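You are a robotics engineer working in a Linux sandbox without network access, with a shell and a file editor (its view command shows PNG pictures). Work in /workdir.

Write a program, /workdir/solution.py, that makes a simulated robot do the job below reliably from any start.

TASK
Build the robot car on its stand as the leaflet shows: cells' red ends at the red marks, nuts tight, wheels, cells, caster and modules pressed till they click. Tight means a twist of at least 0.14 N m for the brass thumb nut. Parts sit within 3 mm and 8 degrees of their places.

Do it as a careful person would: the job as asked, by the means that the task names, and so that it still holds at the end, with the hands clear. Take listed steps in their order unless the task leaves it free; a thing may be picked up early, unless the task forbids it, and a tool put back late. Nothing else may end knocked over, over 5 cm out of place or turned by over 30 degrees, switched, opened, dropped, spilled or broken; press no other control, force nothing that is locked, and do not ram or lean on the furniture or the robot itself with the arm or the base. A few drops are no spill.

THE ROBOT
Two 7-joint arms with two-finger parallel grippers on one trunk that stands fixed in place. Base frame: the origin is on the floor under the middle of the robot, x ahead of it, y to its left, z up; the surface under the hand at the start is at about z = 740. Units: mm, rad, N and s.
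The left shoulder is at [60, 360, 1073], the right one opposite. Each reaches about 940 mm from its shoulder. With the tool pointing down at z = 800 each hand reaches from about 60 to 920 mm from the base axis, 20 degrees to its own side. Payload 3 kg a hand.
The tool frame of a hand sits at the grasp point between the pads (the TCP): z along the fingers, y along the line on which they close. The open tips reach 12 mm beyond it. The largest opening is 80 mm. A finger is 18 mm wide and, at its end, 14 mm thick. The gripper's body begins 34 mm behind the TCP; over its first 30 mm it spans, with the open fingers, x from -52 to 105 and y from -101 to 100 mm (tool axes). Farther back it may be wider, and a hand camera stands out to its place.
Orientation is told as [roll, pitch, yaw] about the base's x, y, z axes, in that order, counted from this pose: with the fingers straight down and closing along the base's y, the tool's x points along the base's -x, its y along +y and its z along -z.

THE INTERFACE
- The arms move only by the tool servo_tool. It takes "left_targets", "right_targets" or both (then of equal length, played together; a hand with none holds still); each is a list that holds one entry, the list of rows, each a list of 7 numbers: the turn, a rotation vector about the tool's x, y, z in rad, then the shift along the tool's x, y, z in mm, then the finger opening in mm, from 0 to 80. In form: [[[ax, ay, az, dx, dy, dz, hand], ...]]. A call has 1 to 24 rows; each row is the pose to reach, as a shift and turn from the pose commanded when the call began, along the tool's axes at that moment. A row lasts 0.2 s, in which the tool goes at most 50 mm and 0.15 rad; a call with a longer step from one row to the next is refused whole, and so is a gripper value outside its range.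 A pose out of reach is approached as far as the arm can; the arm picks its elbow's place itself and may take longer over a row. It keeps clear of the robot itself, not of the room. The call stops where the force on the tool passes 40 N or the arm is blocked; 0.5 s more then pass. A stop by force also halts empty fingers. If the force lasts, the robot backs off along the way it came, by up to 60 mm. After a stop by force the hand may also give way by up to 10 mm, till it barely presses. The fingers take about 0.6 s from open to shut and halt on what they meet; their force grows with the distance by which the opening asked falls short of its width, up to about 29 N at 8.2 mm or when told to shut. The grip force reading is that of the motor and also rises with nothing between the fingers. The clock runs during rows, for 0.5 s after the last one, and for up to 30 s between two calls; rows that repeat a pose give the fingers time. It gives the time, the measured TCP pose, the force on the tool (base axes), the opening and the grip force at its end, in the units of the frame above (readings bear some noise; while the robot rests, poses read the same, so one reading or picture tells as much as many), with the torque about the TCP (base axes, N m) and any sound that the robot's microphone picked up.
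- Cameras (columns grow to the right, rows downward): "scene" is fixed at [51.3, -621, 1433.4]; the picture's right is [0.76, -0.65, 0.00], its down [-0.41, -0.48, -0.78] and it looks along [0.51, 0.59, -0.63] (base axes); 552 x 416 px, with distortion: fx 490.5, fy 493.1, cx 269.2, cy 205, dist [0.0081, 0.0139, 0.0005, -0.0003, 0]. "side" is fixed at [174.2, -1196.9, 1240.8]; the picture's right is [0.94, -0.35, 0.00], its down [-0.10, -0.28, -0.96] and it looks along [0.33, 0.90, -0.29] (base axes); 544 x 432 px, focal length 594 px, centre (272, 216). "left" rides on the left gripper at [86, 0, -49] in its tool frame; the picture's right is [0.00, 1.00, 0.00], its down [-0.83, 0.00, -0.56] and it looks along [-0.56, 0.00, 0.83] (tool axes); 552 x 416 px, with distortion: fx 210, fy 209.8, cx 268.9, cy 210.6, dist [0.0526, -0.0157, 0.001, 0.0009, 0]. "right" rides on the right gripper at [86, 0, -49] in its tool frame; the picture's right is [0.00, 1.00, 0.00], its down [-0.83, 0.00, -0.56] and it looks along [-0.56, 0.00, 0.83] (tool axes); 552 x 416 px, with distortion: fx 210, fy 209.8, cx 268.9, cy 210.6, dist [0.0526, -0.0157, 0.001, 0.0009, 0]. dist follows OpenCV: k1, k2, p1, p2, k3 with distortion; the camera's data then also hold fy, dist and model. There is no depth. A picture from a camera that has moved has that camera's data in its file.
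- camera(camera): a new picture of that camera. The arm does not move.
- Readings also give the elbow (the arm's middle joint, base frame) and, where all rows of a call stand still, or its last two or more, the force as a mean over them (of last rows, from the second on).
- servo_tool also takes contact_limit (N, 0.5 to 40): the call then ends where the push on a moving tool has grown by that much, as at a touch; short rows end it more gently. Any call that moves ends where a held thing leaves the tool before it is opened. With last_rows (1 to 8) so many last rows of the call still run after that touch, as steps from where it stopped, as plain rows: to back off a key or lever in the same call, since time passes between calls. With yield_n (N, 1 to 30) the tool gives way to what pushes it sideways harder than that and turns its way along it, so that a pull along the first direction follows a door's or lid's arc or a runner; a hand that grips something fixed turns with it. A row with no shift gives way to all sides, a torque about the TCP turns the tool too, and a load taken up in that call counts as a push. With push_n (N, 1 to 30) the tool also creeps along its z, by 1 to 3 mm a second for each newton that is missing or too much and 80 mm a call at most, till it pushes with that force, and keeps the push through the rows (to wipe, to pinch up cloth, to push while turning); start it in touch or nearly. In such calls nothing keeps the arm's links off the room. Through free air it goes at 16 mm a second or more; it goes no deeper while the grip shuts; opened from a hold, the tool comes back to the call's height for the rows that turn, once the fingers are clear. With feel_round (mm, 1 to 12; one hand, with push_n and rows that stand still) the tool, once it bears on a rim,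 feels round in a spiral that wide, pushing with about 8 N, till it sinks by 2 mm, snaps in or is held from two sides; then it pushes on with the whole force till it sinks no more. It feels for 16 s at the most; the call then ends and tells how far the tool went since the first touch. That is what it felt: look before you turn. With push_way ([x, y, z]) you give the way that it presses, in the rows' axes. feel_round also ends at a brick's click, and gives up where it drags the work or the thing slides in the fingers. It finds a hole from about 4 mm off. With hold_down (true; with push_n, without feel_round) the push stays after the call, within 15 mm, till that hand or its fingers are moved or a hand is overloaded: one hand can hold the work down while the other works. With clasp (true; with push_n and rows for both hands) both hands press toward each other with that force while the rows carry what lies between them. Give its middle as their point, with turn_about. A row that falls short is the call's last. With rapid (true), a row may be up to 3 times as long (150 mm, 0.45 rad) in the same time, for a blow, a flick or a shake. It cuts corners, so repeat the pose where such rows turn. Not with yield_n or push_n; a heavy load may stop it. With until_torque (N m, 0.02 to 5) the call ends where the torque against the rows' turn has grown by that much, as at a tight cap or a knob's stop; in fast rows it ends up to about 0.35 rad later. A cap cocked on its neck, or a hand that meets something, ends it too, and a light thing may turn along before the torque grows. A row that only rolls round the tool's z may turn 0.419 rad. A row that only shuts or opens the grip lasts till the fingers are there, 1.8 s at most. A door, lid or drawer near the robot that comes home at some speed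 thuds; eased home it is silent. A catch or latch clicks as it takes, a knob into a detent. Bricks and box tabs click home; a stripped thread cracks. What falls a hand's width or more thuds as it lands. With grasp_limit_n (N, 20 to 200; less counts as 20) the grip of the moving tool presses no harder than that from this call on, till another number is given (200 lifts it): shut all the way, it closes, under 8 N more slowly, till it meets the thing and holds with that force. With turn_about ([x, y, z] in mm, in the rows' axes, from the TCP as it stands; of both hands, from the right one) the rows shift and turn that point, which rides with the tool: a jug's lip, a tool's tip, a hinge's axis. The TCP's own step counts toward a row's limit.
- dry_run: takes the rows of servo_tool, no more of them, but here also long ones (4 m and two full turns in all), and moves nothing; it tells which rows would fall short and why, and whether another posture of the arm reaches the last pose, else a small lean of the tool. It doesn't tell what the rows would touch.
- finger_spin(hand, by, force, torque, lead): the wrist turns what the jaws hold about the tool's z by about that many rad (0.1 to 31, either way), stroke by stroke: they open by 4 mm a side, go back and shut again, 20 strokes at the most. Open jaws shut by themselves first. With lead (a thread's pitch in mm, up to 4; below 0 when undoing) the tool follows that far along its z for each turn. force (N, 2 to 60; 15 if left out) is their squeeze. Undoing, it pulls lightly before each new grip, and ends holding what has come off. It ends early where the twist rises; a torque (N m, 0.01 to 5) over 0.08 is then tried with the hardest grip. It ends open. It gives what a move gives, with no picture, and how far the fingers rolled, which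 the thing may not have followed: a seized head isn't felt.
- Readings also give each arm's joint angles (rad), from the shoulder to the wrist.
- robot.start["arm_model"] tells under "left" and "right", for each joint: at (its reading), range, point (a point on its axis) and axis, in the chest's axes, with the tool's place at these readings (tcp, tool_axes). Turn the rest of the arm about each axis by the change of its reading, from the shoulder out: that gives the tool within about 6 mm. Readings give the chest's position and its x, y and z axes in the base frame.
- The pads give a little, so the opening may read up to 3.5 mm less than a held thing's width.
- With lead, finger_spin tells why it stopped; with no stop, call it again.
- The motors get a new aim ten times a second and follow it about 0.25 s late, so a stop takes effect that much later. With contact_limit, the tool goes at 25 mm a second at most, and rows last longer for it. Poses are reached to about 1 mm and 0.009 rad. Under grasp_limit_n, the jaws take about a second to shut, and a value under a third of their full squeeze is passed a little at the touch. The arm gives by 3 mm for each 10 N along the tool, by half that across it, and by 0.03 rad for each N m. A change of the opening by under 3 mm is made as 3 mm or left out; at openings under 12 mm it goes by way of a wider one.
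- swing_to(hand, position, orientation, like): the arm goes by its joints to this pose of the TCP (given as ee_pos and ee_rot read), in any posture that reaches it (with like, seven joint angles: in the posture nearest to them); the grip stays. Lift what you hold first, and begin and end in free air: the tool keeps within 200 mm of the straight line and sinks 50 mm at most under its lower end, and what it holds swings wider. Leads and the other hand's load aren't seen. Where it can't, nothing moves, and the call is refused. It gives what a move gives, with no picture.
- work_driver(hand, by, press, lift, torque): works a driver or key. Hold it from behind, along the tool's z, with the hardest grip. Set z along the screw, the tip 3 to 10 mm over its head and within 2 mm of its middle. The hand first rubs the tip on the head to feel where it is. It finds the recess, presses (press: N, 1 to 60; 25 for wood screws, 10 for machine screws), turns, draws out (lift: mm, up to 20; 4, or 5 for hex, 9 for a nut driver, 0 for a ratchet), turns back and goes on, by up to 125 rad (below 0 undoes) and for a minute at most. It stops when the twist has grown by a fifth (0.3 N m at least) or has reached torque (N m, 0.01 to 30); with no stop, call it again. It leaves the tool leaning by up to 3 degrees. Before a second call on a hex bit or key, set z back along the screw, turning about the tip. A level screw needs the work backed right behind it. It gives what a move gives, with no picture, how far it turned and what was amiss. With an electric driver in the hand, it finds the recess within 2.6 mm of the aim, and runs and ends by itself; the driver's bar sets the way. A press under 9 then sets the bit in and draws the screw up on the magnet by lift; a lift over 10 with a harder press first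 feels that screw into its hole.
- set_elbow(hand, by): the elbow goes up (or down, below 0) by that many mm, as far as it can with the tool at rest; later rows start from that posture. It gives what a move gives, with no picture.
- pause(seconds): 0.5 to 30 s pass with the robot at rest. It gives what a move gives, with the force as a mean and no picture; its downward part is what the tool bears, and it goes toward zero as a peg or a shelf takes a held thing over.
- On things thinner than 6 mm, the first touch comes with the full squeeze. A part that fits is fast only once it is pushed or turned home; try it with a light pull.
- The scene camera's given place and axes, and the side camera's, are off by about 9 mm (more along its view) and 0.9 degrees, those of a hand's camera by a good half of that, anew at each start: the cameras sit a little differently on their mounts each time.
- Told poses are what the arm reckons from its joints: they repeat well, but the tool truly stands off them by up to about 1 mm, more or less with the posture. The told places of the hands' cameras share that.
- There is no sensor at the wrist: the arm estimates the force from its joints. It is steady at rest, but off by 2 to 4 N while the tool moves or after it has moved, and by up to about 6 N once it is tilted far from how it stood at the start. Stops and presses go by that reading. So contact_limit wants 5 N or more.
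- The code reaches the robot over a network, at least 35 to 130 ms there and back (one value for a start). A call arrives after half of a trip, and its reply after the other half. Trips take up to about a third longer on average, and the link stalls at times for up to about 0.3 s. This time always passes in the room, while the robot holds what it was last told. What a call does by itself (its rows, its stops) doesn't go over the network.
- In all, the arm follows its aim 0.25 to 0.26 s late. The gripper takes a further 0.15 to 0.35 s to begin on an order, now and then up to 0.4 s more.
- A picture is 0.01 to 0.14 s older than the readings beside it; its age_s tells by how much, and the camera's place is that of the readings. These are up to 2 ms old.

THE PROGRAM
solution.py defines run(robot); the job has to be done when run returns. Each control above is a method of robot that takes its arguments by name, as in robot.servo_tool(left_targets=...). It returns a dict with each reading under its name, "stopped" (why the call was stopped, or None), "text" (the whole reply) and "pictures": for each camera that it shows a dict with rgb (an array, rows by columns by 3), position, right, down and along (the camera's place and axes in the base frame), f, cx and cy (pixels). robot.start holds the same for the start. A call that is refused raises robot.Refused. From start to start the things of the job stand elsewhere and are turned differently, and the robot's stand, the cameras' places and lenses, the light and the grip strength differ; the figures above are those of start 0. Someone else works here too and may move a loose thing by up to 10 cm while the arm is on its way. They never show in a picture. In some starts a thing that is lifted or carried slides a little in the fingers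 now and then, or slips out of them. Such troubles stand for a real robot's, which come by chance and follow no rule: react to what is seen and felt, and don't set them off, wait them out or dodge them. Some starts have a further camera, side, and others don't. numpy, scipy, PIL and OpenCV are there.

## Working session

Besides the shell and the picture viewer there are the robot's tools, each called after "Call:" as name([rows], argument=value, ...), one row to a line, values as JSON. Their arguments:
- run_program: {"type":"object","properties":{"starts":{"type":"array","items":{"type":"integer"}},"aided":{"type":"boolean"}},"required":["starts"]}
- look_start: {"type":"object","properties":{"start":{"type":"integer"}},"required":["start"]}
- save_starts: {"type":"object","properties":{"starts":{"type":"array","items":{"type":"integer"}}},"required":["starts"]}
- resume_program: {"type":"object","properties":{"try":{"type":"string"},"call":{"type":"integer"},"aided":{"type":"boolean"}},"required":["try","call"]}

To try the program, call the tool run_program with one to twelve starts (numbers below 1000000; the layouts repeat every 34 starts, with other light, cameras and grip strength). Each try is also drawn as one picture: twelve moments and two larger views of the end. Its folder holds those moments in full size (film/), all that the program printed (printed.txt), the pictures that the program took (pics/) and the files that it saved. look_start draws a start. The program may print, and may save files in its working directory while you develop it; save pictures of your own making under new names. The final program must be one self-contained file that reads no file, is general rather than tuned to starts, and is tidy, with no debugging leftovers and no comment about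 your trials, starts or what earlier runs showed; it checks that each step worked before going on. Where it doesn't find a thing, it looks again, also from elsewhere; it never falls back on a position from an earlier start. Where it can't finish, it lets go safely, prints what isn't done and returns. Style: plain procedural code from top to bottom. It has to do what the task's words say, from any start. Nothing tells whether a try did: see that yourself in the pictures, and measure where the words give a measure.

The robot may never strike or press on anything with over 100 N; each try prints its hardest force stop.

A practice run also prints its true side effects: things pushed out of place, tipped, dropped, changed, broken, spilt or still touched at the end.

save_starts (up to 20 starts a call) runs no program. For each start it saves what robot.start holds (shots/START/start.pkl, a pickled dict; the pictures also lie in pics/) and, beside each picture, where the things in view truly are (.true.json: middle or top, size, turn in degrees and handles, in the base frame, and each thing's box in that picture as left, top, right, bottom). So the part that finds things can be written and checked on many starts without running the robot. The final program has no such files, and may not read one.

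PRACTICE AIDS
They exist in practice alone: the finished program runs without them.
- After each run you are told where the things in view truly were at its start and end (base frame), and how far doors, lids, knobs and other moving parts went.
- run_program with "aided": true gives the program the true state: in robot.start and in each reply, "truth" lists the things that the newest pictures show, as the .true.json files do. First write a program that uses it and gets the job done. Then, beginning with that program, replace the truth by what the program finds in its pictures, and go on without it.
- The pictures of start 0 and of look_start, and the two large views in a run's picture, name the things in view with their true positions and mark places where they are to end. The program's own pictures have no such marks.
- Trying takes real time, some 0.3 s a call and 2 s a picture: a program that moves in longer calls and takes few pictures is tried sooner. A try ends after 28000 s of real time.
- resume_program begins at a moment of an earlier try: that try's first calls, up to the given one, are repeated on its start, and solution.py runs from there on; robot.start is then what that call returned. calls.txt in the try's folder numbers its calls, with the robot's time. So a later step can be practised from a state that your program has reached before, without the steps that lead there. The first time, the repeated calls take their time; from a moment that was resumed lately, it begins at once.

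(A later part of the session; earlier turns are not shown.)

```bash
cd /workdir; cat src/e_arm.py src/g_move.py
```

```text
# ---------------------------------------------------------------- the arms and the room they need

HAND = [hull([(sx * x, sy * y, z) for x, y, z in ((15, 92, -35), (20, 97, -42), (14, 102, -42), (21, 99, -97), (32, 25, -100), (12, 104, -120))
              for sx in (1, -1) for sy in (1, -1)], WHITE),
        box((-52, -20), (-17, 17), (-80, -45), BLACK), box((-25, 25), (0, 88), (-158, -105), WHITE),
        placed(DESIGN_MOUNT, box((-13, 13), (-7, 19.5), (-24.5, -2.5), BLACK)), box((20, 84), (-5, 5), (-95, -64), BLACK)]
HAND_SKIN = np.r_[HAND[0]["corners"], skin(HAND[:1], 18), skin(HAND[1:], 40)]
TIP_CORNERS = np.array([(s * x, y, z) for x, z in ((5.9, 12.3), (8.9, 9.3), (10.2, -23)) for s in (1, -1) for y in (-1, 1)])
DOWN = np.diag([-1.0, 1.0, -1.0])
LINK_RADII = np.array([78, 65, 62, 65, 55, 55, 56, 48, 50, 50])
LONGEST = 806


def arm_from(start, side):
    model = start["arm_model"][side]
    chest = frame(start["chest position"], np.array(start["chest axes"]).T)
    axes = np.array(model["axis"]) @ chest[:3, :3].T
    arm = {"side": side, "sign": 1 if side == "left" else -1, "at": np.array(model["at"]), "range": np.array(model["range"]).T,
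           "axes": axes / np.linalg.norm(axes, axis=1, keepdims=True), "points": carry(chest, model["point"]),
           "tool at": chest @ frame(model["tcp"], np.array(model["tool_axes"]).T), "mount": DESIGN_MOUNT, "order": 80.0, "load": None}
    parked = frame((330, 330 * arm["sign"], 1080), DOWN)
    arm["parked"] = solve_joints(arm, parked[None], arm["at"][None])[0][0]
    arm["parked balls"] = np.r_[link_balls(arm, arm["parked"][None])[0], carry(parked, [(0, -50, -50), (0, 50, -50), (50, 0, -60)])]
    return arm


def other_arm(world, arm):
    return world["arms"]["left" if arm["side"] == "right" else "right"]


def is_parked(arm):
    return np.abs(arm["joints"] - arm["parked"]).max() < 0.1


def chain(arm, joints):
    """The tool's poses and the joints' axes and points, for rows of joint angles."""
    poses = np.tile(np.eye(4), (len(joints), 1, 1))
    turn, axes, points = poses[:, :3, :3], [], []
    for axis, point, change in zip(arm["axes"], arm["points"], (joints - arm["at"]).T[..., None, None]):
        axes.append(turn @ axis)
        points.append(turn @ point + poses[:, :3, 3])
        across = cross_matrix(axis)
        turn[:] = turn @ (np.eye(3) + np.sin(change) * across + (1 - np.cos(change)) * (across @ across))
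        poses[:, :3, 3] = points[-1] - turn @ point
    return poses @ arm["tool at"], np.stack(axes, 1), np.stack(points, 1)


def solve_joints(arm, tools, joints):
    """Joint angles for tool poses, from these first guesses, and which of them were reached."""
    low, high = arm["range"][0] + 0.12, arm["range"][1] - 0.12
    low[3] = 0.62
    joints, going = np.clip(joints, low, high), np.arange(len(joints))
    for _ in range(30):
        poses, axes, points = chain(arm, joints[going])
        turns = Rotation.from_matrix(tools[going, :3, :3] @ poses[:, :3, :3].transpose(0, 2, 1)).as_rotvec()
        errors = np.c_[(tools[going, :3, 3] - poses[:, :3, 3]) / 300, turns]
        slopes = np.concatenate([np.cross(axes, poses[:, None, :3, 3] - points) / 300, axes], 2)
        off = np.abs(errors).max(1) > 0.002
        going, errors, slopes = going[off], errors[off, :, None], slopes[off]
        if not len(going):
            break
        for _ in range(2):
            steps = (slopes @ np.linalg.solve(slopes.transpose(0, 2, 1) @ slopes + 0.001 * np.eye(6), errors))[..., 0]
            slopes[(joints[going] <= low) & (steps < 0) | (joints[going] >= high) & (steps > 0)] = 0
        joints[going] = np.clip(joints[going] + steps / np.maximum(1, np.abs(steps).max(1, keepdims=True) / 0.5), low, high)
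    return joints, ~np.isin(np.arange(len(joints)), going)


def link_balls(arm, joints):
    """The middles of balls that wrap the arm from its elbow to its wrist."""
    tools, axes, points = chain(arm, joints)
    wrist, back, aside = points[:, 5], axes[:, 4] * arm["sign"], axes[:, 5]
    forearm = [wrist + along * back + out * aside for along, out in ((350, 0), (270, 0), (180, 45), (90, 75), (0, 55), (0, 0))]
    return np.stack([points[:, 3]] + forearm + [tools[:, :3, 3] - along * tools[:, :3, 2] for along in (245, 190, 130)], 1)


def room_gaps(world, points):
    """How far points are from the leaflet and from the walls, the sill and the next bench, which lie fixed round the stand."""
    if "leaflet" not in world:
        return np.full(points.shape[:-1], 100.0)
    x, y, z = np.moveaxis(points - world["car"]["pose"][:3, 3], -1, 0)
    leaflet = depth_in(placed(world["leaflet"], MODELS["leaflet"][0]), points)
    return np.min([leaflet, 598 - y, 345 - x, np.maximum(300 - x, 20 - z), np.maximum(y + 620, 60 - x)], 0)


def cloud_of(things):
    return np.concatenate([np.full((1, 3), -999.0)] + [carry(thing["pose"], SKINS[thing["kind"]]) for thing in things])


def arm_gaps(world, arm, joints, cloud):
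    """How far the arm's links stay from the room, the things and the other arm, which is parked."""
    balls, others = link_balls(arm, joints), other_arm(world, arm)["parked balls"]
    gaps = [room_gaps(world, balls), balls[..., 2] - TABLE - 5, np.linalg.norm(balls[:, :, None] - others, axis=3).min(2) - 85]
    low = balls[..., 2] < cloud[:, 2].max() + 100
    gaps.append(np.full(low.shape, 200.0))
    gaps[-1][low] = cKDTree(cloud[::5]).query(balls[low], distance_upper_bound=120)[0]
    return (np.min(gaps, 0) - LINK_RADII).min(1)


def tip_corners(opening):
    return TIP_CORNERS * (1, opening / 2 + 14, 1)


def table_gaps(tools, opening):
    """How far the hand stays above the table; its body needs more room than its fingertips."""
    heights = [(tools[:, 2, :3] @ points.T).min(1) for points in (tip_corners(opening), HAND_SKIN)]
    return np.minimum(heights[0], heights[1] - 2) + tools[:, 2, 3] - TABLE


def hand_gap(world, tool, opening, cloud, load=None):
    """How far the hand, and what it carries (kind, pose in the hand), stays from the room and from a cloud of points."""
    outline = carry(tool, np.r_[HAND_SKIN, tip_corners(opening)])
    gap = min(room_gaps(world, outline).min() - 3, 20)
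    fingers = finger_models(round(opening, 1))
    groups = [(fingers[:4], 0), (fingers[4:], 0), (HAND[:3], 2), (HAND[3:], 2)]
    if load:
        corners = carry(load[1], SKINS[load[0]])
        groups.append(([box(*zip(corners.min(0), corners.max(0)), WHITE)], 0))
        outline = np.r_[outline, carry(tool, corners[::10])]
        gap = min(gap, carry(tool, corners)[:, 2].min() - TABLE, room_gaps(world, carry(tool, corners[::20])).min())
    points = carry(inverse(tool), within(cloud, outline, 25))
    for bodies, margin in groups:
        near = within(points, corners_of(bodies), max(gap, 0) + margin)
        gap = min([gap] + [depth_in(body, near).min() - margin for body in bodies if len(near)])
    return gap


def wrists_of(arm, tools):
    """Where the wrist stands for each tool pose, seen from the shoulder."""
    return tools[:, :3, 3] - 210 * tools[:, :3, 2] - arm["points"][0]


def wrist_reach(arm, tools):
    return np.linalg.norm(wrists_of(arm, tools), axis=1)


def postures(world, arm, tools, cloud, rise):
    """For each tool pose: what the best posture costs (inf if none will do), and its joint angles when the tool has risen."""
    wrists = wrists_of(arm, tools)
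    seeds = np.array([(-0.35 * elbow, 0.4, elbow, 1.8, 0, 1.0, roll) for elbow in (0, 0.9, -0.9) for roll in (-2.6, -0.8, 1.0)])
    joints = seeds + np.multiply.outer(-arm["sign"] * np.arctan2(wrists[:, 1], wrists[:, 0]), np.eye(7)[0])[:, None]
    goals = np.repeat(tools, len(seeds), 0)
    joints, reached = solve_joints(arm, goals, joints.reshape(-1, 7))
    lifted, cost = joints.copy(), np.full(len(joints), np.inf)
    if reached.any():
        lifted[reached], good = solve_joints(arm, shift(z=rise) @ goals[reached], joints[reached])
        gaps = np.minimum(*(arm_gaps(world, arm, rows[reached], cloud) for rows in (joints, lifted)))
        spare = np.minimum(joints - arm["range"][0], arm["range"][1] - joints)[reached]
        strain = 3 * ramp(spare, 0.5, 0.12).sum(1) + 4 * ramp(joints[reached, 3], 1.05, 0.62) + np.abs(joints[reached]) @ (0, 0, 1, 0, 0.4, 0, 0)
        cost[reached] = np.where(good & (gaps > 5), strain + 5 * ramp(gaps, 35, 5), np.inf)
    best = cost.reshape(len(tools), -1).argmin(1) + len(seeds) * np.arange(len(tools))
    return cost[best], lifted[best]


def swing_clear(world, arm, start, end, cloud):
    """Whether the arm can go by its joints from one posture to another."""
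    joints = np.linspace(start, end, 4 + int(np.abs(end - start).max() / 0.07))
    tools = chain(arm, joints)[0]
    load = arm["load"] and (arm["load"]["kind"], arm["load"]["in hand"])
    gaps = np.min([arm_gaps(world, arm, joints, cloud) + 5, table_gaps(tools, arm["opening"]),
                   [hand_gap(world, tool, arm["opening"], cloud[::3], load) for tool in tools]], 0)
    along = np.linspace(0, 1, len(gaps))
    return (gaps >= np.minimum(18, np.minimum(gaps[0] - 2 + 40 * along, gaps[-1] - 2 + 40 * (1 - along)))).all()


def route(world, arm, end, cloud):
    """Postures by which the arm can swing to a posture, or None."""
    start = arm["joints"]
    ways = [[end]]
    for height, inward in ((880, 0), (940, 0.1), (1000, 0.3), (1080, 0.5)):
        tools = chain(arm, np.array([start, end]))[0]
        tools[:, :2, 3] += inward * ((400, 200 * arm["sign"]) - tools[:, :2, 3])
        tools[:, 2, 3] = np.maximum(tools[:, 2, 3], height)
        raised, reached = solve_joints(arm, tools, np.array([start, end]))
        if reached.all():
            ways += [[raised[0], end], [raised[1], end], [*raised, end]]
    ready = np.array([0.3, -0.1, 0, 2.2, 0, 1.0, -0.4])
    ways += [way[:1] + [ready] + way[1:] for way in ways if len(way) == 3]
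    for way in ways:
        if all(swing_clear(world, arm, a, b, cloud) for a, b in zip([start] + way, way)):
            return way
    return None


# ---------------------------------------------------------------- moving and looking

class Setback(Exception):
    """Something did not go as planned, and the step has to be taken up anew."""


class Surprise(Setback):
    """A setback that is not the plan's fault: a part has moved, or lies otherwise than thought."""


class Failure(Exception):
    """The job can't be carried on."""


def note(world, reply):
    """Takes in the robot's readings, the clicks that it heard, and the loss of a part from the fingers."""
    world["clicks"] += sum(line.count("snap") + line.count("click") for line in reply["text"].splitlines() if line.startswith("heard"))
    for side, arm in world["arms"].items():
        turn = Rotation.from_euler("xyz", reply[side + "_ee_rot"]).as_matrix() @ DOWN
        arm.update(tool=frame(reply[side + "_ee_pos"], turn), joints=np.array(reply[side + "_joint angles"]),
                   opening=reply[side + "_finger_gap"], force=np.array(reply[side + "_force"]))
    for arm in world["arms"].values():
        thing = arm["load"]
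        if thing and arm["opening"] < thing["plan"]["width"] - 5:
            arm["load"] = None
            thing.update(pose=arm["tool"] @ thing["in hand"], state="lost", sure=False)
            raise Surprise("it slipped out of the fingers")
    return reply


def order(world, control, **arguments):
    try:
        return note(world, getattr(world["robot"], control)(**arguments))
    except world["robot"].Refused as refusal:
        raise Setback(f"the robot refused: {refusal}") from None


def play(world, arm, rows, **options):
    rows = [[float(value) for value in row] for row in rows]
    return order(world, "servo_tool", **{arm["side"] + "_targets": [rows]}, **options)


def glide(world, arm, goal, pace=35, **options):
    """Moves the tool along a straight line, by so many mm a row."""
    while True:
        move = inverse(arm["tool"]) @ goal
        whole = np.r_[turn_of(move), move[:3, 3]]
        count = int(max(length(whole[3:]) / pace, length(whole[:3]) / 0.12)) + 1
        rows = [[*(whole * min(k, count) / count), arm["order"]] for k in range(1, min(count + 2, 25))]
        reply = play(world, arm, rows, **options)
        if reply["stopped"] and not options:
            raise Setback("the hand was stopped on its way")
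        if count < 24 or reply["stopped"]:
            return


def settle(world, arm, goal):
    """Glides to a pose, and once or twice more while the tool stands off it."""
    for _ in range(3):
        glide(world, arm, goal, pace=20)
        move = inverse(arm["tool"]) @ goal
        if length(move[:3, 3]) < 0.45 and length(turn_of(move)) < 0.008:
            break


def has_room(world, arm, tool, opening, cloud):
    """Whether the hand can stand in a pose without touching anything."""
    return min(hand_gap(world, tool, opening, cloud), table_gaps(tool[None], opening)[0]) > 0 and wrist_reach(arm, tool[None])[0] < LONGEST + 1


def lift(world, arm, height, pace=20):
    glide(world, arm, shift(z=height) @ arm["tool"], pace)


def set_fingers(world, arm, opening):
    opening = min(opening, 80.0)
    if opening != arm["order"] or opening > arm["opening"] + 2:
        arm["order"] = opening
        play(world, arm, [[0, 0, 0, 0, 0, 0, opening]] * 3)


def stages(arm, start, end):
    """Splits a swing till the tool keeps near the straight line in each part."""
    places = chain(arm, np.linspace(start, end, 9))[0][:, :3, 3]
    astray = np.linalg.norm(places - np.linspace(places[0], places[-1], 9), axis=1).max()
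    if astray < 130 and places[:, 2].min() > min(places[0, 2], places[-1, 2]) - 30:
        return [end]
    return stages(arm, start, (start + end) / 2) + stages(arm, (start + end) / 2, end)


def swing_by(world, arm, joints):
    """One swing by the joints. Tells whether the robot took it on."""
    tool = chain(arm, joints[None])[0][0]
    orientation = Rotation.from_matrix(tool[:3, :3] @ DOWN).as_euler("xyz")
    try:
        reply = world["robot"].swing_to(hand=arm["side"], position=tool[:3, 3].tolist(), orientation=orientation.tolist(), like=joints.tolist())
    except world["robot"].Refused:
        return False
    if note(world, reply)["stopped"]:
        raise Setback("the arm was stopped on its way")
    return True


def swing(world, arm, joints):
    """Takes the arm to a posture, clear of everything; the other arm makes room first."""
    other = other_arm(world, arm)
    if joints is not arm["parked"] and not is_parked(other):
        swing(world, other, other["parked"])
    for _ in range(6):
        way = route(world, arm, joints, cloud_without(world, None))
        if way is None:
            break
        postures_on_way = [stage for start, end in zip([arm["joints"]] + way, way) for stage in stages(arm, start, end)]
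        refused = next((stage for stage in postures_on_way if not swing_by(world, arm, stage)), None)
        if refused is None:
            return order(world, "pause", seconds=0.5)
        for tool in chain(arm, np.linspace(arm["joints"], refused, 9)[1:4])[0]:
            glide(world, arm, tool, contact_limit=20)
    raise Setback("no clear way for the arm")


def picture_from(world, arm):
    return world["robot"].camera(camera=arm["side"])["pictures"][arm["side"]]


def look(world, arm):
    """A view from the hand's camera. What the hand holds counts as part of the hand."""
    view = dict(view_of(picture_from(world, arm), arm["tool"], arm["mount"], arm["opening"]), tool=arm["tool"])
    if arm["load"]:
        view["hand"].append((MODELS[arm["load"]["kind"]], inverse(arm["mount"]) @ arm["load"]["in hand"]))
    return view


def load_of(arm):
    return arm["load"] and (arm["load"]["kind"], arm["load"]["in hand"])


def two_views(world, arm, point):
    """A view of a point and, if there is room to step aside, a second one, so that its distance can be told."""
    views = [look(world, arm)]
    cloud = cloud_without(world, None)
    tools = np.array([shift(80 * np.cos(angle), 80 * np.sin(angle), 10) @ arm["tool"] for angle in np.arange(12) * np.pi / 6])
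    joints, reached = solve_joints(arm, tools, np.tile(arm["joints"], (len(tools), 1)))
    rays = np.array([carry(inverse(tool @ arm["mount"]), point) for tool in [arm["tool"], *tools]])
    ranges = np.linalg.norm(rays, axis=1)
    angles = np.arccos(rays[1:] @ rays[0] / ranges[1:] / ranges[0])
    shown = (rays[1:, 1] < 0.05 * rays[1:, 2]) & (rays[1:, 1] > -0.75 * rays[1:, 2])
    for k in np.argsort(-angles / ranges[1:] * np.where(shown, 1, 0.1)):
        if reached[k] and arm_gaps(world, arm, joints[k:k + 1], cloud)[0] > 10 and np.abs(joints[k] - arm["joints"]).max() < 0.55:
            if all(hand_gap(world, frame(share * (tools[k] - arm["tool"])[:3, 3]) @ arm["tool"], arm["opening"], cloud[::2], load_of(arm)) > 10
                   for share in (0.5, 1)):
                home = arm["tool"]
                glide(world, arm, tools[k])
                views.append(look(world, arm))
                glide(world, arm, home)
                break
    return views


def look_at(world, point, distance, cost_of):
    """Two views of a point from about this distance, by whichever hand gets there most easily; none if neither can.

    cost_of tells how bad it is to look in a given direction.
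    """
    tools = []
    for yaw, pitch in itertools.product(range(0, 360, 30), (10, 25, -30)):
        tool = spin(Z, yaw) @ spin(Y, pitch) @ frame(turn=DOWN)
        tools.append(frame(point - carry(tool @ DESIGN_MOUNT, (0, -0.2 * distance, distance))) @ tool)
    cloud, options = cloud_without(world, None), []
    for arm in world["arms"].values():
        turns = np.array([length(turn_of(inverse(arm["tool"]) @ tool)) + cost_of((tool @ DESIGN_MOUNT)[:3, 2]) for tool in tools])
        options.append((*best_pose(world, arm, tools, 80, cloud, turns + 2 * is_parked(arm), rise=0), arm))
    cost, _, joints, arm = min(options, key=lambda option: option[0])
    if cost == np.inf or route(world, arm, joints, cloud) is None:
        return []
    set_fingers(world, arm, 80)
    swing(world, arm, joints)
    return two_views(world, arm, point)
```

```bash
cd /workdir; cat src/f_plan.py src/b_steps.py
```

```text
# ---------------------------------------------------------------- choosing grips

# The grips in which a part is fitted: the line the pads close on, the part's width there, the height of the point between them,
# the places to choose from (along the part's x, and how low the fingertips go), and groups of leans of the tool.
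UPRIGHT = [(0, 7, -7, 14, -14, 21, -21)]
GRIPS = {
    "caster": (X, 17.9, 11, [(0, 5.8)], [(0, 12, -12, 22, -22), (40, 36, 44), (-57, -53, -61)]),
    "cell": (Y, 17.8, 0, [(0, -3), (-11, -3), (11, -3), (-20, -3), (20, -3)], UPRIGHT),
    "motor": (Y, 19, 0, [(6, 4.5), (14, 4.5), (22, 4.5)], UPRIGHT),
    "wheel": (X, 57.7, 11, [(0, 1.8)], [(33, 30, 27), (90, 80, 70), (-90, -80, -70)]),
    "deck": (Y, 58, 0, [(-30, -3), (-30, 1.5), (-52, -3), (-78, -3), (-97, 0)], UPRIGHT),
    "nut": (X, 21.3, 10, [(0, 7.5)], UPRIGHT),
    "servo": (Y, 31, 25, [(0, 13.5)], UPRIGHT),
    "controller": (Y, 52.6, 10, [(-6, 7.2)], UPRIGHT),
    "radio": (X, 18, 20, [(0, 10)], UPRIGHT),
    "buzzer": (X, 13.6, 14, [(0, 8.5)], UPRIGHT),
    "lamp": (Y, 11.9, 15, [(0, 8.5)], UPRIGHT),
    "driver": (Y, 21.7, 20, [(2.2, 12)], UPRIGHT),
    "sonar": (Y, 44.9, 20, [(2, 14)], UPRIGHT),
}
# Where it can be held to fetch it or turn it over: point, closing line, width.
HOLDS = {
    "caster": [((0, 0, 13), X, 17.9), ((0, 0, 1.5), X, 27.8), ((0, 0, -10), X, 18.7), ((0, 0, -1), Z, 35.3)],
    "cell": [((0, 0, 0), Y, 17.8), ((-22, 0, 0), Y, 17.8), ((22, 0, 0), Y, 17.8), ((0, 0, 0), X, 64.6)],
    "motor": [((8, 0, 0), Y, 19), ((8, 0, 0), Z, 22), ((0, 0, 0), X, 63.8), ((-14, 0, 0), Y, 17.8)],
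    "wheel": [((0, 0, 10), X, 57.7), ((0, 22, 9.6), Z, 19.6)],
    "deck": [((-30, 0, 4), Y, 58), ((-70, 0, 4), Y, 58), ((49, 0, 4), Y, 58)],
    "nut": [((0, 0, 10), X, 21.3), ((0, 0, 7), Z, 14)],
    "servo": [((0, 0, 17), Y, 31), ((0, 0, 14), X, 12), ((0, 0, 17), Z, 33.9)],
    "controller": [((-6, 0, 10), Y, 52.6), ((0, 0, 6), X, 66.6)],
    "radio": [((0, 0, 18), X, 18), ((0, 0, 17), Y, 6.3), ((0, 0, 16.4), Z, 32.8)],
    "buzzer": [((0, 0, 14), X, 13.6), ((0, 0, 14), Y, 13.6), ((0, 0, 9.5), Z, 19)],
    "lamp": [((-2.7, 0, 14.5), X, 17.3), ((0, 0, 14.5), Y, 11.9), ((0, 0, 10.5), Z, 20.9)],
    "driver": [((2.2, 0, 20), Y, 21.7), ((0, 0, 10), Y, 51.6), ((0, 0, 10), X, 48), ((2.2, 0, 23), X, 19.8)],
    "sonar": [((2, 0, 20), Y, 44.9), ((2, 0, 14.5), Z, 28.9), ((-1.5, 0, 20), X, 13.6)],
}
HOMES = {"caster": spin(X, 66), "wheel": spin(X, 90)}
HOLD_LEANS = (0, 10, -10, 20, -20, 27, -30, 30, 32, -40, -46, -49, -51)
RISE = 60


def hand_pose(point, closing, up, lean):
    """A tool pose with its pads on a point. It comes from above and leans about the closing line, camera down for a lean over 0."""
    down = closing * (up @ closing) - up
    down = down / length(down)
    return frame(point, np.c_[np.cross(closing, down), closing, down]) @ spin(Y, -lean) @ shift(z=-3.4)


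def opening_for(kind, width, skew=0):
    """How far the fingers stand open as they come down round a part."""
    return min(80, width + (13 if kind == "caster" else 8) + skew // 3)


def lowest_tip(tool, up, opening):
    return (carry(tool, tip_corners(opening)) @ up).min()


def twins(kind, pose, rolls=(0,)):
    """The poses in which a part looks the same. Those of a round part offer a level grip, or one rolled by so many degrees."""
    if kind not in ROUND:
        return [pose @ spin(Z, turn) for turn in range(0, 360, SYMMETRY.get(kind, 360))]
    axis, closing, up = ROUND[kind], GRIPS[kind][0], pose[2, :3]
    if abs(up @ axis) > 0.9:
        return [pose @ spin(axis, turn) for turn in range(0, 360, 15)]
    level = np.degrees(np.arctan2(-up @ closing, up @ np.cross(axis, closing)))
    poses = [pose @ spin(axis, level + half + roll) for roll in rolls for half in (0, 180)]
    return [pose for pose in poses if kind != "cell" or pose[2, 2] > 0]


def floor_at(world, kind, place):
    """The height of what a part at this place would rest on."""
    if kind == "deck" and "board" not in world:
        return TABLE + 18
    on_board = "board" in world and depth_in(placed(world["board"]["pose"], MODELS["board"][0]), np.r_[place[:2], TABLE + 3]) < 0
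    return TABLE + (0 if not on_board else 18 if kind == "deck" else 6)


def ranked_poses(world, arm, tools, openings, cloud, extra=0.0, back=None, rise=RISE):
    """Goes through the tool poses that can be reached with room to spare, the cheap ones first: (cost, index, the posture above)."""
    tools = np.array(tools).reshape(-1, 4, 4)
    openings, extra = (np.broadcast_to(values, len(tools)) for values in (openings, extra))
    for pose in world["shunned"]:
        extra = extra + 6 * ((np.linalg.norm(tools[:, :3, 3] - pose[:3, 3], axis=1) < 12) & ((tools * pose)[:, :3, :3].sum((1, 2)) > 2.99))
    least = extra + 4 * ramp(wrist_reach(arm, tools), 740, LONGEST)
    queue = [k for k in np.flatnonzero(wrist_reach(arm, tools) < LONGEST) if table_gaps(tools[k:k + 1], openings[k]) >= 1]
    queue.sort(key=lambda k: least[k])
    ready = []
    while queue or ready:
        batch = {}
        while queue and len(batch) < 10 and not (ready and ready[0][0] < least[queue[0]] + 1):
            k = queue.pop(0)
            gap = np.inf
            for way in [0 * Z, 25 * Z] if back is None else [0 * Z, back, back + 25 * Z]:
                gap = min(gap, hand_gap(world, frame(way) @ tools[k], openings[k], cloud)) if gap >= 1 else gap
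            if gap >= 1:
                batch[k] = extra[k] + 6 * ramp(gap, 4, 1) + ramp(gap, 15, 4)
        if batch:
            found = zip(batch, *postures(world, arm, tools[list(batch)], cloud, rise))
            ready = sorted(ready + [(batch[k] + cost, k, joints) for k, cost, joints in found if cost < np.inf], key=lambda option: option[0])
        elif ready:
            yield ready.pop(0)


def best_pose(*arguments, **options):
    return next(ranked_poses(*arguments, **options), (np.inf, None, None))


def seat_of(step):
    return step["host"]["pose"] @ step["seat"]


def cloud_without(world, thing):
    return cloud_of([other for other in world["things"] if other is not thing and other["state"] not in ("held", "lost")])


def on_car(world, thing):
    """Whether a part lies on the car or against it."""
    car = cloud_of([other for other in world["things"] if other["state"] == "fitted" and other is not thing])
    return bool(cKDTree(car).query(cloud_of([thing])[1::3], distance_upper_bound=5)[0].min() < 4)


def fitting_grips(step):
    """The tool poses, in the part's axes, by which it can be put into its seat; each with its cost."""
    closing, width, height, places, leans = GRIPS[step["kind"]]
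    up = (-step["way"] @ seat_of(step)[:3, :3]).round()
    signs = (1,) if step["kind"] in ROUND and step["kind"] != "cell" else (1, -1)
    for (k, (x, level)), group, sign in itertools.product(enumerate(places), leans, signs):
        for lean in group:
            grip = hand_pose((x, 0, height), sign * closing, up, lean)
            yield frame(up * (level - lowest_tip(grip, up, width))) @ grip, 0.25 * abs(lean - group[0]) + k


def seat_options(world, step, arm, grip, cloud):
    """The best way for a hand to stand at the seat: (cost, the seat's twin in its host's axes, posture)."""
    kind = step["kind"]
    seats = twins(kind, seat_of(step), step.get("rolls", (0,)))
    tools = [frame(-step["way"] * step["short"]) @ twin @ grip for twin in seats]
    back = -step["way"] * (step["depth"] + 10) if step["way"][2] == 0 else None
    cost, k, joints = best_pose(world, arm, tools, GRIPS[kind][1] + 4, cloud, 6 * np.abs([tool[2, 1] for tool in tools]), back)
    return cost, None if k is None else inverse(step["host"]["pose"]) @ seats[k], joints


def plan_fitting(world, thing, step):
    """The best way to take a part from where it lies straight to its seat, or None."""
    kind, best = thing["kind"], {"cost": np.inf}
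    cloud, without, width = cloud_without(world, None), cloud_without(world, thing), GRIPS[thing["kind"]][1]
    poses = twins(kind, thing["pose"]) if kind in ROUND else [thing["pose"]]
    options = [(pose, grip, cost + 30 * abs((pose @ grip)[2, 1])) for grip, cost in fitting_grips(step) for pose in poses]
    for arm in world["arms"].values():
        tried = set()
        for take, k, above in ranked_poses(world, arm, [pose @ grip for pose, grip, _ in options], opening_for(kind, width), cloud,
                                           np.array([cost for _, _, cost in options])):
            pose, grip, _ = options[k]
            if take >= best["cost"] - 1:
                break
            if id(grip) not in tried:
                tried.add(id(grip))
                put, seat, over = seat_options(world, step, arm, grip, without)
                if take + put < best["cost"]:
                    best = {"cost": take + put, "arm": arm, "pose": pose, "grip": grip, "width": width, "askew": False,
                            "opening": opening_for(kind, width), "above": above, "seat": seat, "over": over}
    return best if "arm" in best else None


def free_spots(world, thing):
    """Clear places on the robot's side of the car, with the cost of each. A part that has been moved about goes to a new one."""
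    car, moves = world["car"]["pose"][:2, 3], thing["spots"]
    grid = np.array([(x, y) for x in np.arange(max(400, car[0] - 340), car[0] - 100, 15) for y in np.arange(-420, 421, 15)])
    room = cKDTree(cloud_without(world, thing)[::4, :2]).query(grid)[0] - radius_of(thing["kind"])
    costs = 12 * ramp(room, 110, 25) + 8 * ramp(np.linalg.norm(grid - car + (40, 0), axis=1), 220, 160)
    costs += np.abs(grid - (470, np.clip(thing["pose"][1, 3], -80, 80))).sum(1) / 50 + 6 * ramp(np.abs(grid[:, 1]), 200, 400)
    costs += sum(8 * ramp(np.linalg.norm(grid - spot, axis=1), 150, 50) for spot in moves) * (len(moves) > 1)
    spots = []
    for k in np.argsort(costs):
        if len(spots) < 6 and room[k] > 25 and all(length(grid[k] - other) > 60 for other, _ in spots):
            spots.append((grid[k], costs[k] - costs.min()))
    return spots


def standing_goal(kind, rest, grip, opening):
    """A pose on the table near to a way of resting, in which a hand with this grip clears the table; and how far it is tipped."""
    rests = [twin for twin in twins(kind, rest)[:4] if abs((twin @ grip)[2, 1]) < 0.35 and (twin @ grip)[2, 2] < 0]
    for tilt, twin in itertools.product((0, 3, -3, 6, -6, 9, -9, 12, -12), rests):
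        goal = resting(kind, spin((twin @ grip)[:3, 1], tilt) @ twin, (0, 0), 0, TABLE)
        if table_gaps((shift(z=0.5) @ goal @ grip)[None], opening)[0] >= 1.2:
            return goal, abs(tilt)
    return None, None


def spot_options(world, arm, grip, opening, goal, spots, cloud):
    """The best spot and heading at which to put a part down: (cost, its pose there, posture)."""
    goals = [shift(*spot) @ spin(Z, yaw) @ goal for spot, _ in spots for yaw in range(0, 360, 30)]
    cost, k, over = best_pose(world, arm, [shift(z=0.6) @ place @ grip for place in goals], opening, cloud, np.repeat([cost for _, cost in spots], 12))
    return cost, None if k is None else goals[k], over


def holding_grips(world, thing, rest):
    """The ways to take hold of a part so that it can be put down to rest in a given way.

    With no way given it is put down as it lay, and then the hand may also come askew.
    """
    kind, heights = thing["kind"], cloud_of([thing])[1:, 2]
    levels = [floor_at(world, kind, middle_at(thing)) + 1.5, heights.min() + 1.5, heights.min() + 0.35 * np.ptp(heights)]
    levels += [heights.max() - 6] * on_car(world, thing)
    upright = kind in ROUND and abs(thing["pose"][2, :3] @ ROUND[kind]) > 0.9
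    skews = [(0, 0)] if rest is not None else list(itertools.product((0,) if upright else (0, 12, -12, 24, -24, 36, -36), (0, 8, -8, 15, -15)))
    for pose in twins(kind, thing["pose"]) if kind in ROUND else [thing["pose"]]:
        for (k, (point, closing, width)), sign, (yaw, roll) in itertools.product(enumerate(HOLDS[kind]), (1,) if upright else (1, -1), skews):
            line, opening = sign * pose[:3, :3] @ closing, opening_for(kind, width, abs(yaw) + abs(roll))
            if abs(line[2]) > 0.45 or abs(roll) * width > 400 or abs(yaw) * width > 1300:
                continue
            line = (spin(Z, yaw) @ spin(np.cross(line, Z), roll))[:3, :3] @ line
            for lean in HOLD_LEANS:
                tool = hand_pose(carry(pose, point), line, Z, lean)
                for higher, lift in enumerate(np.unique(np.maximum(0, levels - lowest_tip(tool, Z, opening)).round())):
                    grip = inverse(pose) @ shift(z=lift) @ tool
                    goal, tilt = (resting(kind, pose, (0, 0), 0, TABLE), 0) if rest is None else standing_goal(kind, rest, grip, opening)
                    if goal is not None:
                        yield {"cost": 0.04 * abs(lean) + 0.5 * tilt + 0.2 * abs(yaw) + 0.4 * abs(roll) + 0.7 * k + 3 * higher, "pose": pose,
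                               "grip": grip, "width": width, "opening": opening, "askew": bool(yaw or roll), "goal": goal}


def plan_setting(world, thing, rest):
    """The best way to put a part down on a free spot so that it rests in a given way, or None."""
    options, best = list(holding_grips(world, thing, rest)), {"cost": np.inf}
    cloud, without, spots = cloud_without(world, None), cloud_without(world, thing), free_spots(world, thing)
    tools = [option["pose"] @ option["grip"] for option in options]
    openings, costs = (np.array([option[key] for option in options]) for key in ("opening", "cost"))
    for arm in world["arms"].values():
        for take, k, above in itertools.islice(ranked_poses(world, arm, tools, openings, cloud, costs), 6):
            if take >= best["cost"] - 2:
                break
            put, goal, over = spot_options(world, arm, options[k]["grip"], openings[k], options[k]["goal"], spots, without)
            if take + put < best["cost"]:
                best = dict(options[k], cost=take + put, arm=arm, above=above, goal=goal, over=over)
    return best if "arm" in best else None


def better_rests(thing):
    """The ways of resting that leave a part no farther from the one it is fitted from, the nearest first."""
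    kind, home = thing["kind"], thing.get("home", thing["pose"] if thing["kind"] == "motor" else HOMES.get(thing["kind"], LEVEL))
    rests = [rest for rest, _, _ in KINDS[kind][1] if tilt_between(kind, rest, home) < tilt_between(kind, thing["pose"], home) + 12]
    return sorted(rests, key=lambda rest: tilt_between(kind, rest, home) + 0.1 * tilt_between(kind, rest, thing["pose"]))


def plan_fetch(world, thing):
    """To a free spot, and turned toward its way of being fitted as far as that can be done with ease."""
    best = None
    for rest in better_rests(thing) + [None]:
        setting = plan_setting(world, thing, rest)
        if setting and (not best or setting["cost"] < best["cost"] - 8):
            best = setting
        if best and best["cost"] < 14:
            break
    return best


def plan_move(world, thing, step):
    """Straight to the seat if that can be done with ease, else to a free spot first."""
    if on_car(world, thing):
        return plan_fetch(world, thing) or plan_fitting(world, thing, step)
    fitting = plan_fitting(world, thing, step)
    if fitting and fitting["cost"] < 16 + 8 * len(thing["spots"]):
        return fitting
    setting = plan_fetch(world, thing)
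    return setting if setting and (not fitting or setting["cost"] < fitting["cost"] - 4) else fitting


def plan_press(world, thing, step):
    """The best way to set the shut fingertips on the middle of a part that lies in its seat: (arm, posture above, tool pose)."""
    way, points = step["way"], carry(seat_of(step), SKINS[thing["kind"]])
    middle = carry(seat_of(step), middle_of(MODELS[thing["kind"]]))
    near = points[np.linalg.norm(np.cross(points - middle, way), axis=1) < 9.5]
    spot = middle + way * ((near - middle) @ way).min()
    tools = []
    for closing, lean in itertools.product((X, Y, -X, -Y), (0, 8, -8, 16, -16, 24, -24, 50, -50, 60, -60)):
        tool = hand_pose(np.zeros(3), closing, Z, lean)
        tip = carry(tool, (0, 0, 12.3))
        if tool[:3, 2] @ way > 0.7:
            tools.append(frame(spot - tip - way * ((carry(tool, tip_corners(0)) - tip) @ way).max()) @ tool)
    costs = np.array([0.2 * np.degrees(np.arccos(min(1, tool[:3, 2] @ way))) + 2 * abs(tool[0, 1]) for tool in tools])
    options = [(*best_pose(world, arm, tools, 0, cloud_without(world, thing), costs + 2 * is_parked(arm), -20 * way), arm) for arm in world["arms"].values()]
    cost, k, above, arm = min(options, key=lambda option: option[0])
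    if cost == np.inf:
        raise Setback("no hand can reach it to press it")
    return arm, above, tools[k]


def in_the_way(world, step):
    """The loose things that lie where a part has to pass on its way into its seat."""
    seats = [frame(-step["way"] * back) @ seat_of(step) for back in (0, step["depth"] + 5)]
    swept = cKDTree(np.concatenate([carry(seat, SKINS[step["kind"]]) for seat in seats]))
    return [thing for thing in world["things"] if thing["state"] == "loose" and swept.query(cloud_of([thing]))[0].min() < 2.5]


def shut_in_later(world, steps):
    """The loose parts that could not be reached any more once the car has grown, or that lie in the way of others."""
    future, parts, early = dict(world, things=list(world["things"])), {"chassis": world["car"]}, []
    for step in steps:
        step = dict(step, host=parts[step["host"]])
        early += in_the_way(future, step)
        thing = next_part(future, step)
        if thing and length(middle_at(thing) - middle_at(world["car"])) < 230 and step["host"] is not world["car"]:
            plan = plan_move(future, thing, step)
            if plan is None or plan["cost"] > 15 or plan["askew"]:
                early.append(thing)
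        parts[step["name"]] = {"kind": step["kind"], "pose": seat_of(step), "state": "fitted"}
        future["things"] = [other for other in future["things"] + [parts[step["name"]]] if other is not thing and all(other is not e for e in early)]
    return early


def next_part(world, step):
    """Of the parts that would do for a step, the nearest; for a motor, the one that lies the right way up."""
    seat = seat_of(step)
    parts = [thing for thing in world["things"] if thing["kind"] == step["kind"] and thing["state"] == "loose"]
    return min(parts, default=None, key=lambda thing: length(middle_at(thing) - seat[:3, 3])
               + 10 * (thing["kind"] == "motor") * tilt_between("motor", thing["pose"], seat))


# ---------------------------------------------------------------- the leaflet

def leaflet_steps():
    """Each part with what it goes onto, its seat there, the way and depth it goes in, and how far short of home the hand lets go."""
    def step(name, kind, host, seat, depth, short=0.0, way=-Z, **more):
        return dict(more, name=name, kind=kind, host=host, seat=seat, depth=depth, short=short, way=way)

    return [
        step("caster", "caster", "chassis", shift(-86.9), 15, 1.0),
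        step("left cell", "cell", "chassis", shift(7.4, 12.5, 9.4), 9, 5.5),
        step("right cell", "cell", "chassis", shift(7.4, -12.5, 9.4), 9, 10.0, rolls=(10, 15, 20)),
        step("left motor", "motor", "chassis", shift(12.25, 39.25, 11.2), 18, 4.0),
        step("right motor", "motor", "chassis", shift(12.25, -39.25, 11.2) @ spin(X, 180), 18, 4.0),
        step("left wheel", "wheel", "left motor", shift(21, 15) @ ALONG_Y, 9, way=-Y, rolls=(0, 8, -8, 16, -16)),
        step("right wheel", "wheel", "right motor", shift(21, 15) @ ALONG_Y, 9, way=Y, rolls=(0, 8, -8, 16, -16)),
        step("deck", "deck", "chassis", shift(z=POST), 17.4),
        step("front nut", "nut", "deck", shift(-50, 0, DECK), 13.8),
        step("rear nut", "nut", "deck", shift(50, 0, DECK), 13.8),
        step("servo", "servo", "deck", shift(-78.7, 0, DECK), 5.4),
        step("controller", "controller", "deck", shift(-0.4, 0, DECK), 4),
        step("radio", "radio", "deck", shift(-3.3, 39.9, DECK), 5.4),
        step("buzzer", "buzzer", "deck", shift(-3.3, -39.9, DECK), 5.4),
        step("left lamp", "lamp", "deck", shift(-100.2, 19.8, DECK), 5.4),
        step("right lamp", "lamp", "deck", shift(-100.2, -19.8, DECK), 5.4),
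        step("driver", "driver", "controller", shift(-6, 0, 6), 8.3),
        step("sonar", "sonar", "servo", shift(z=29), 4.9),
    ]
```

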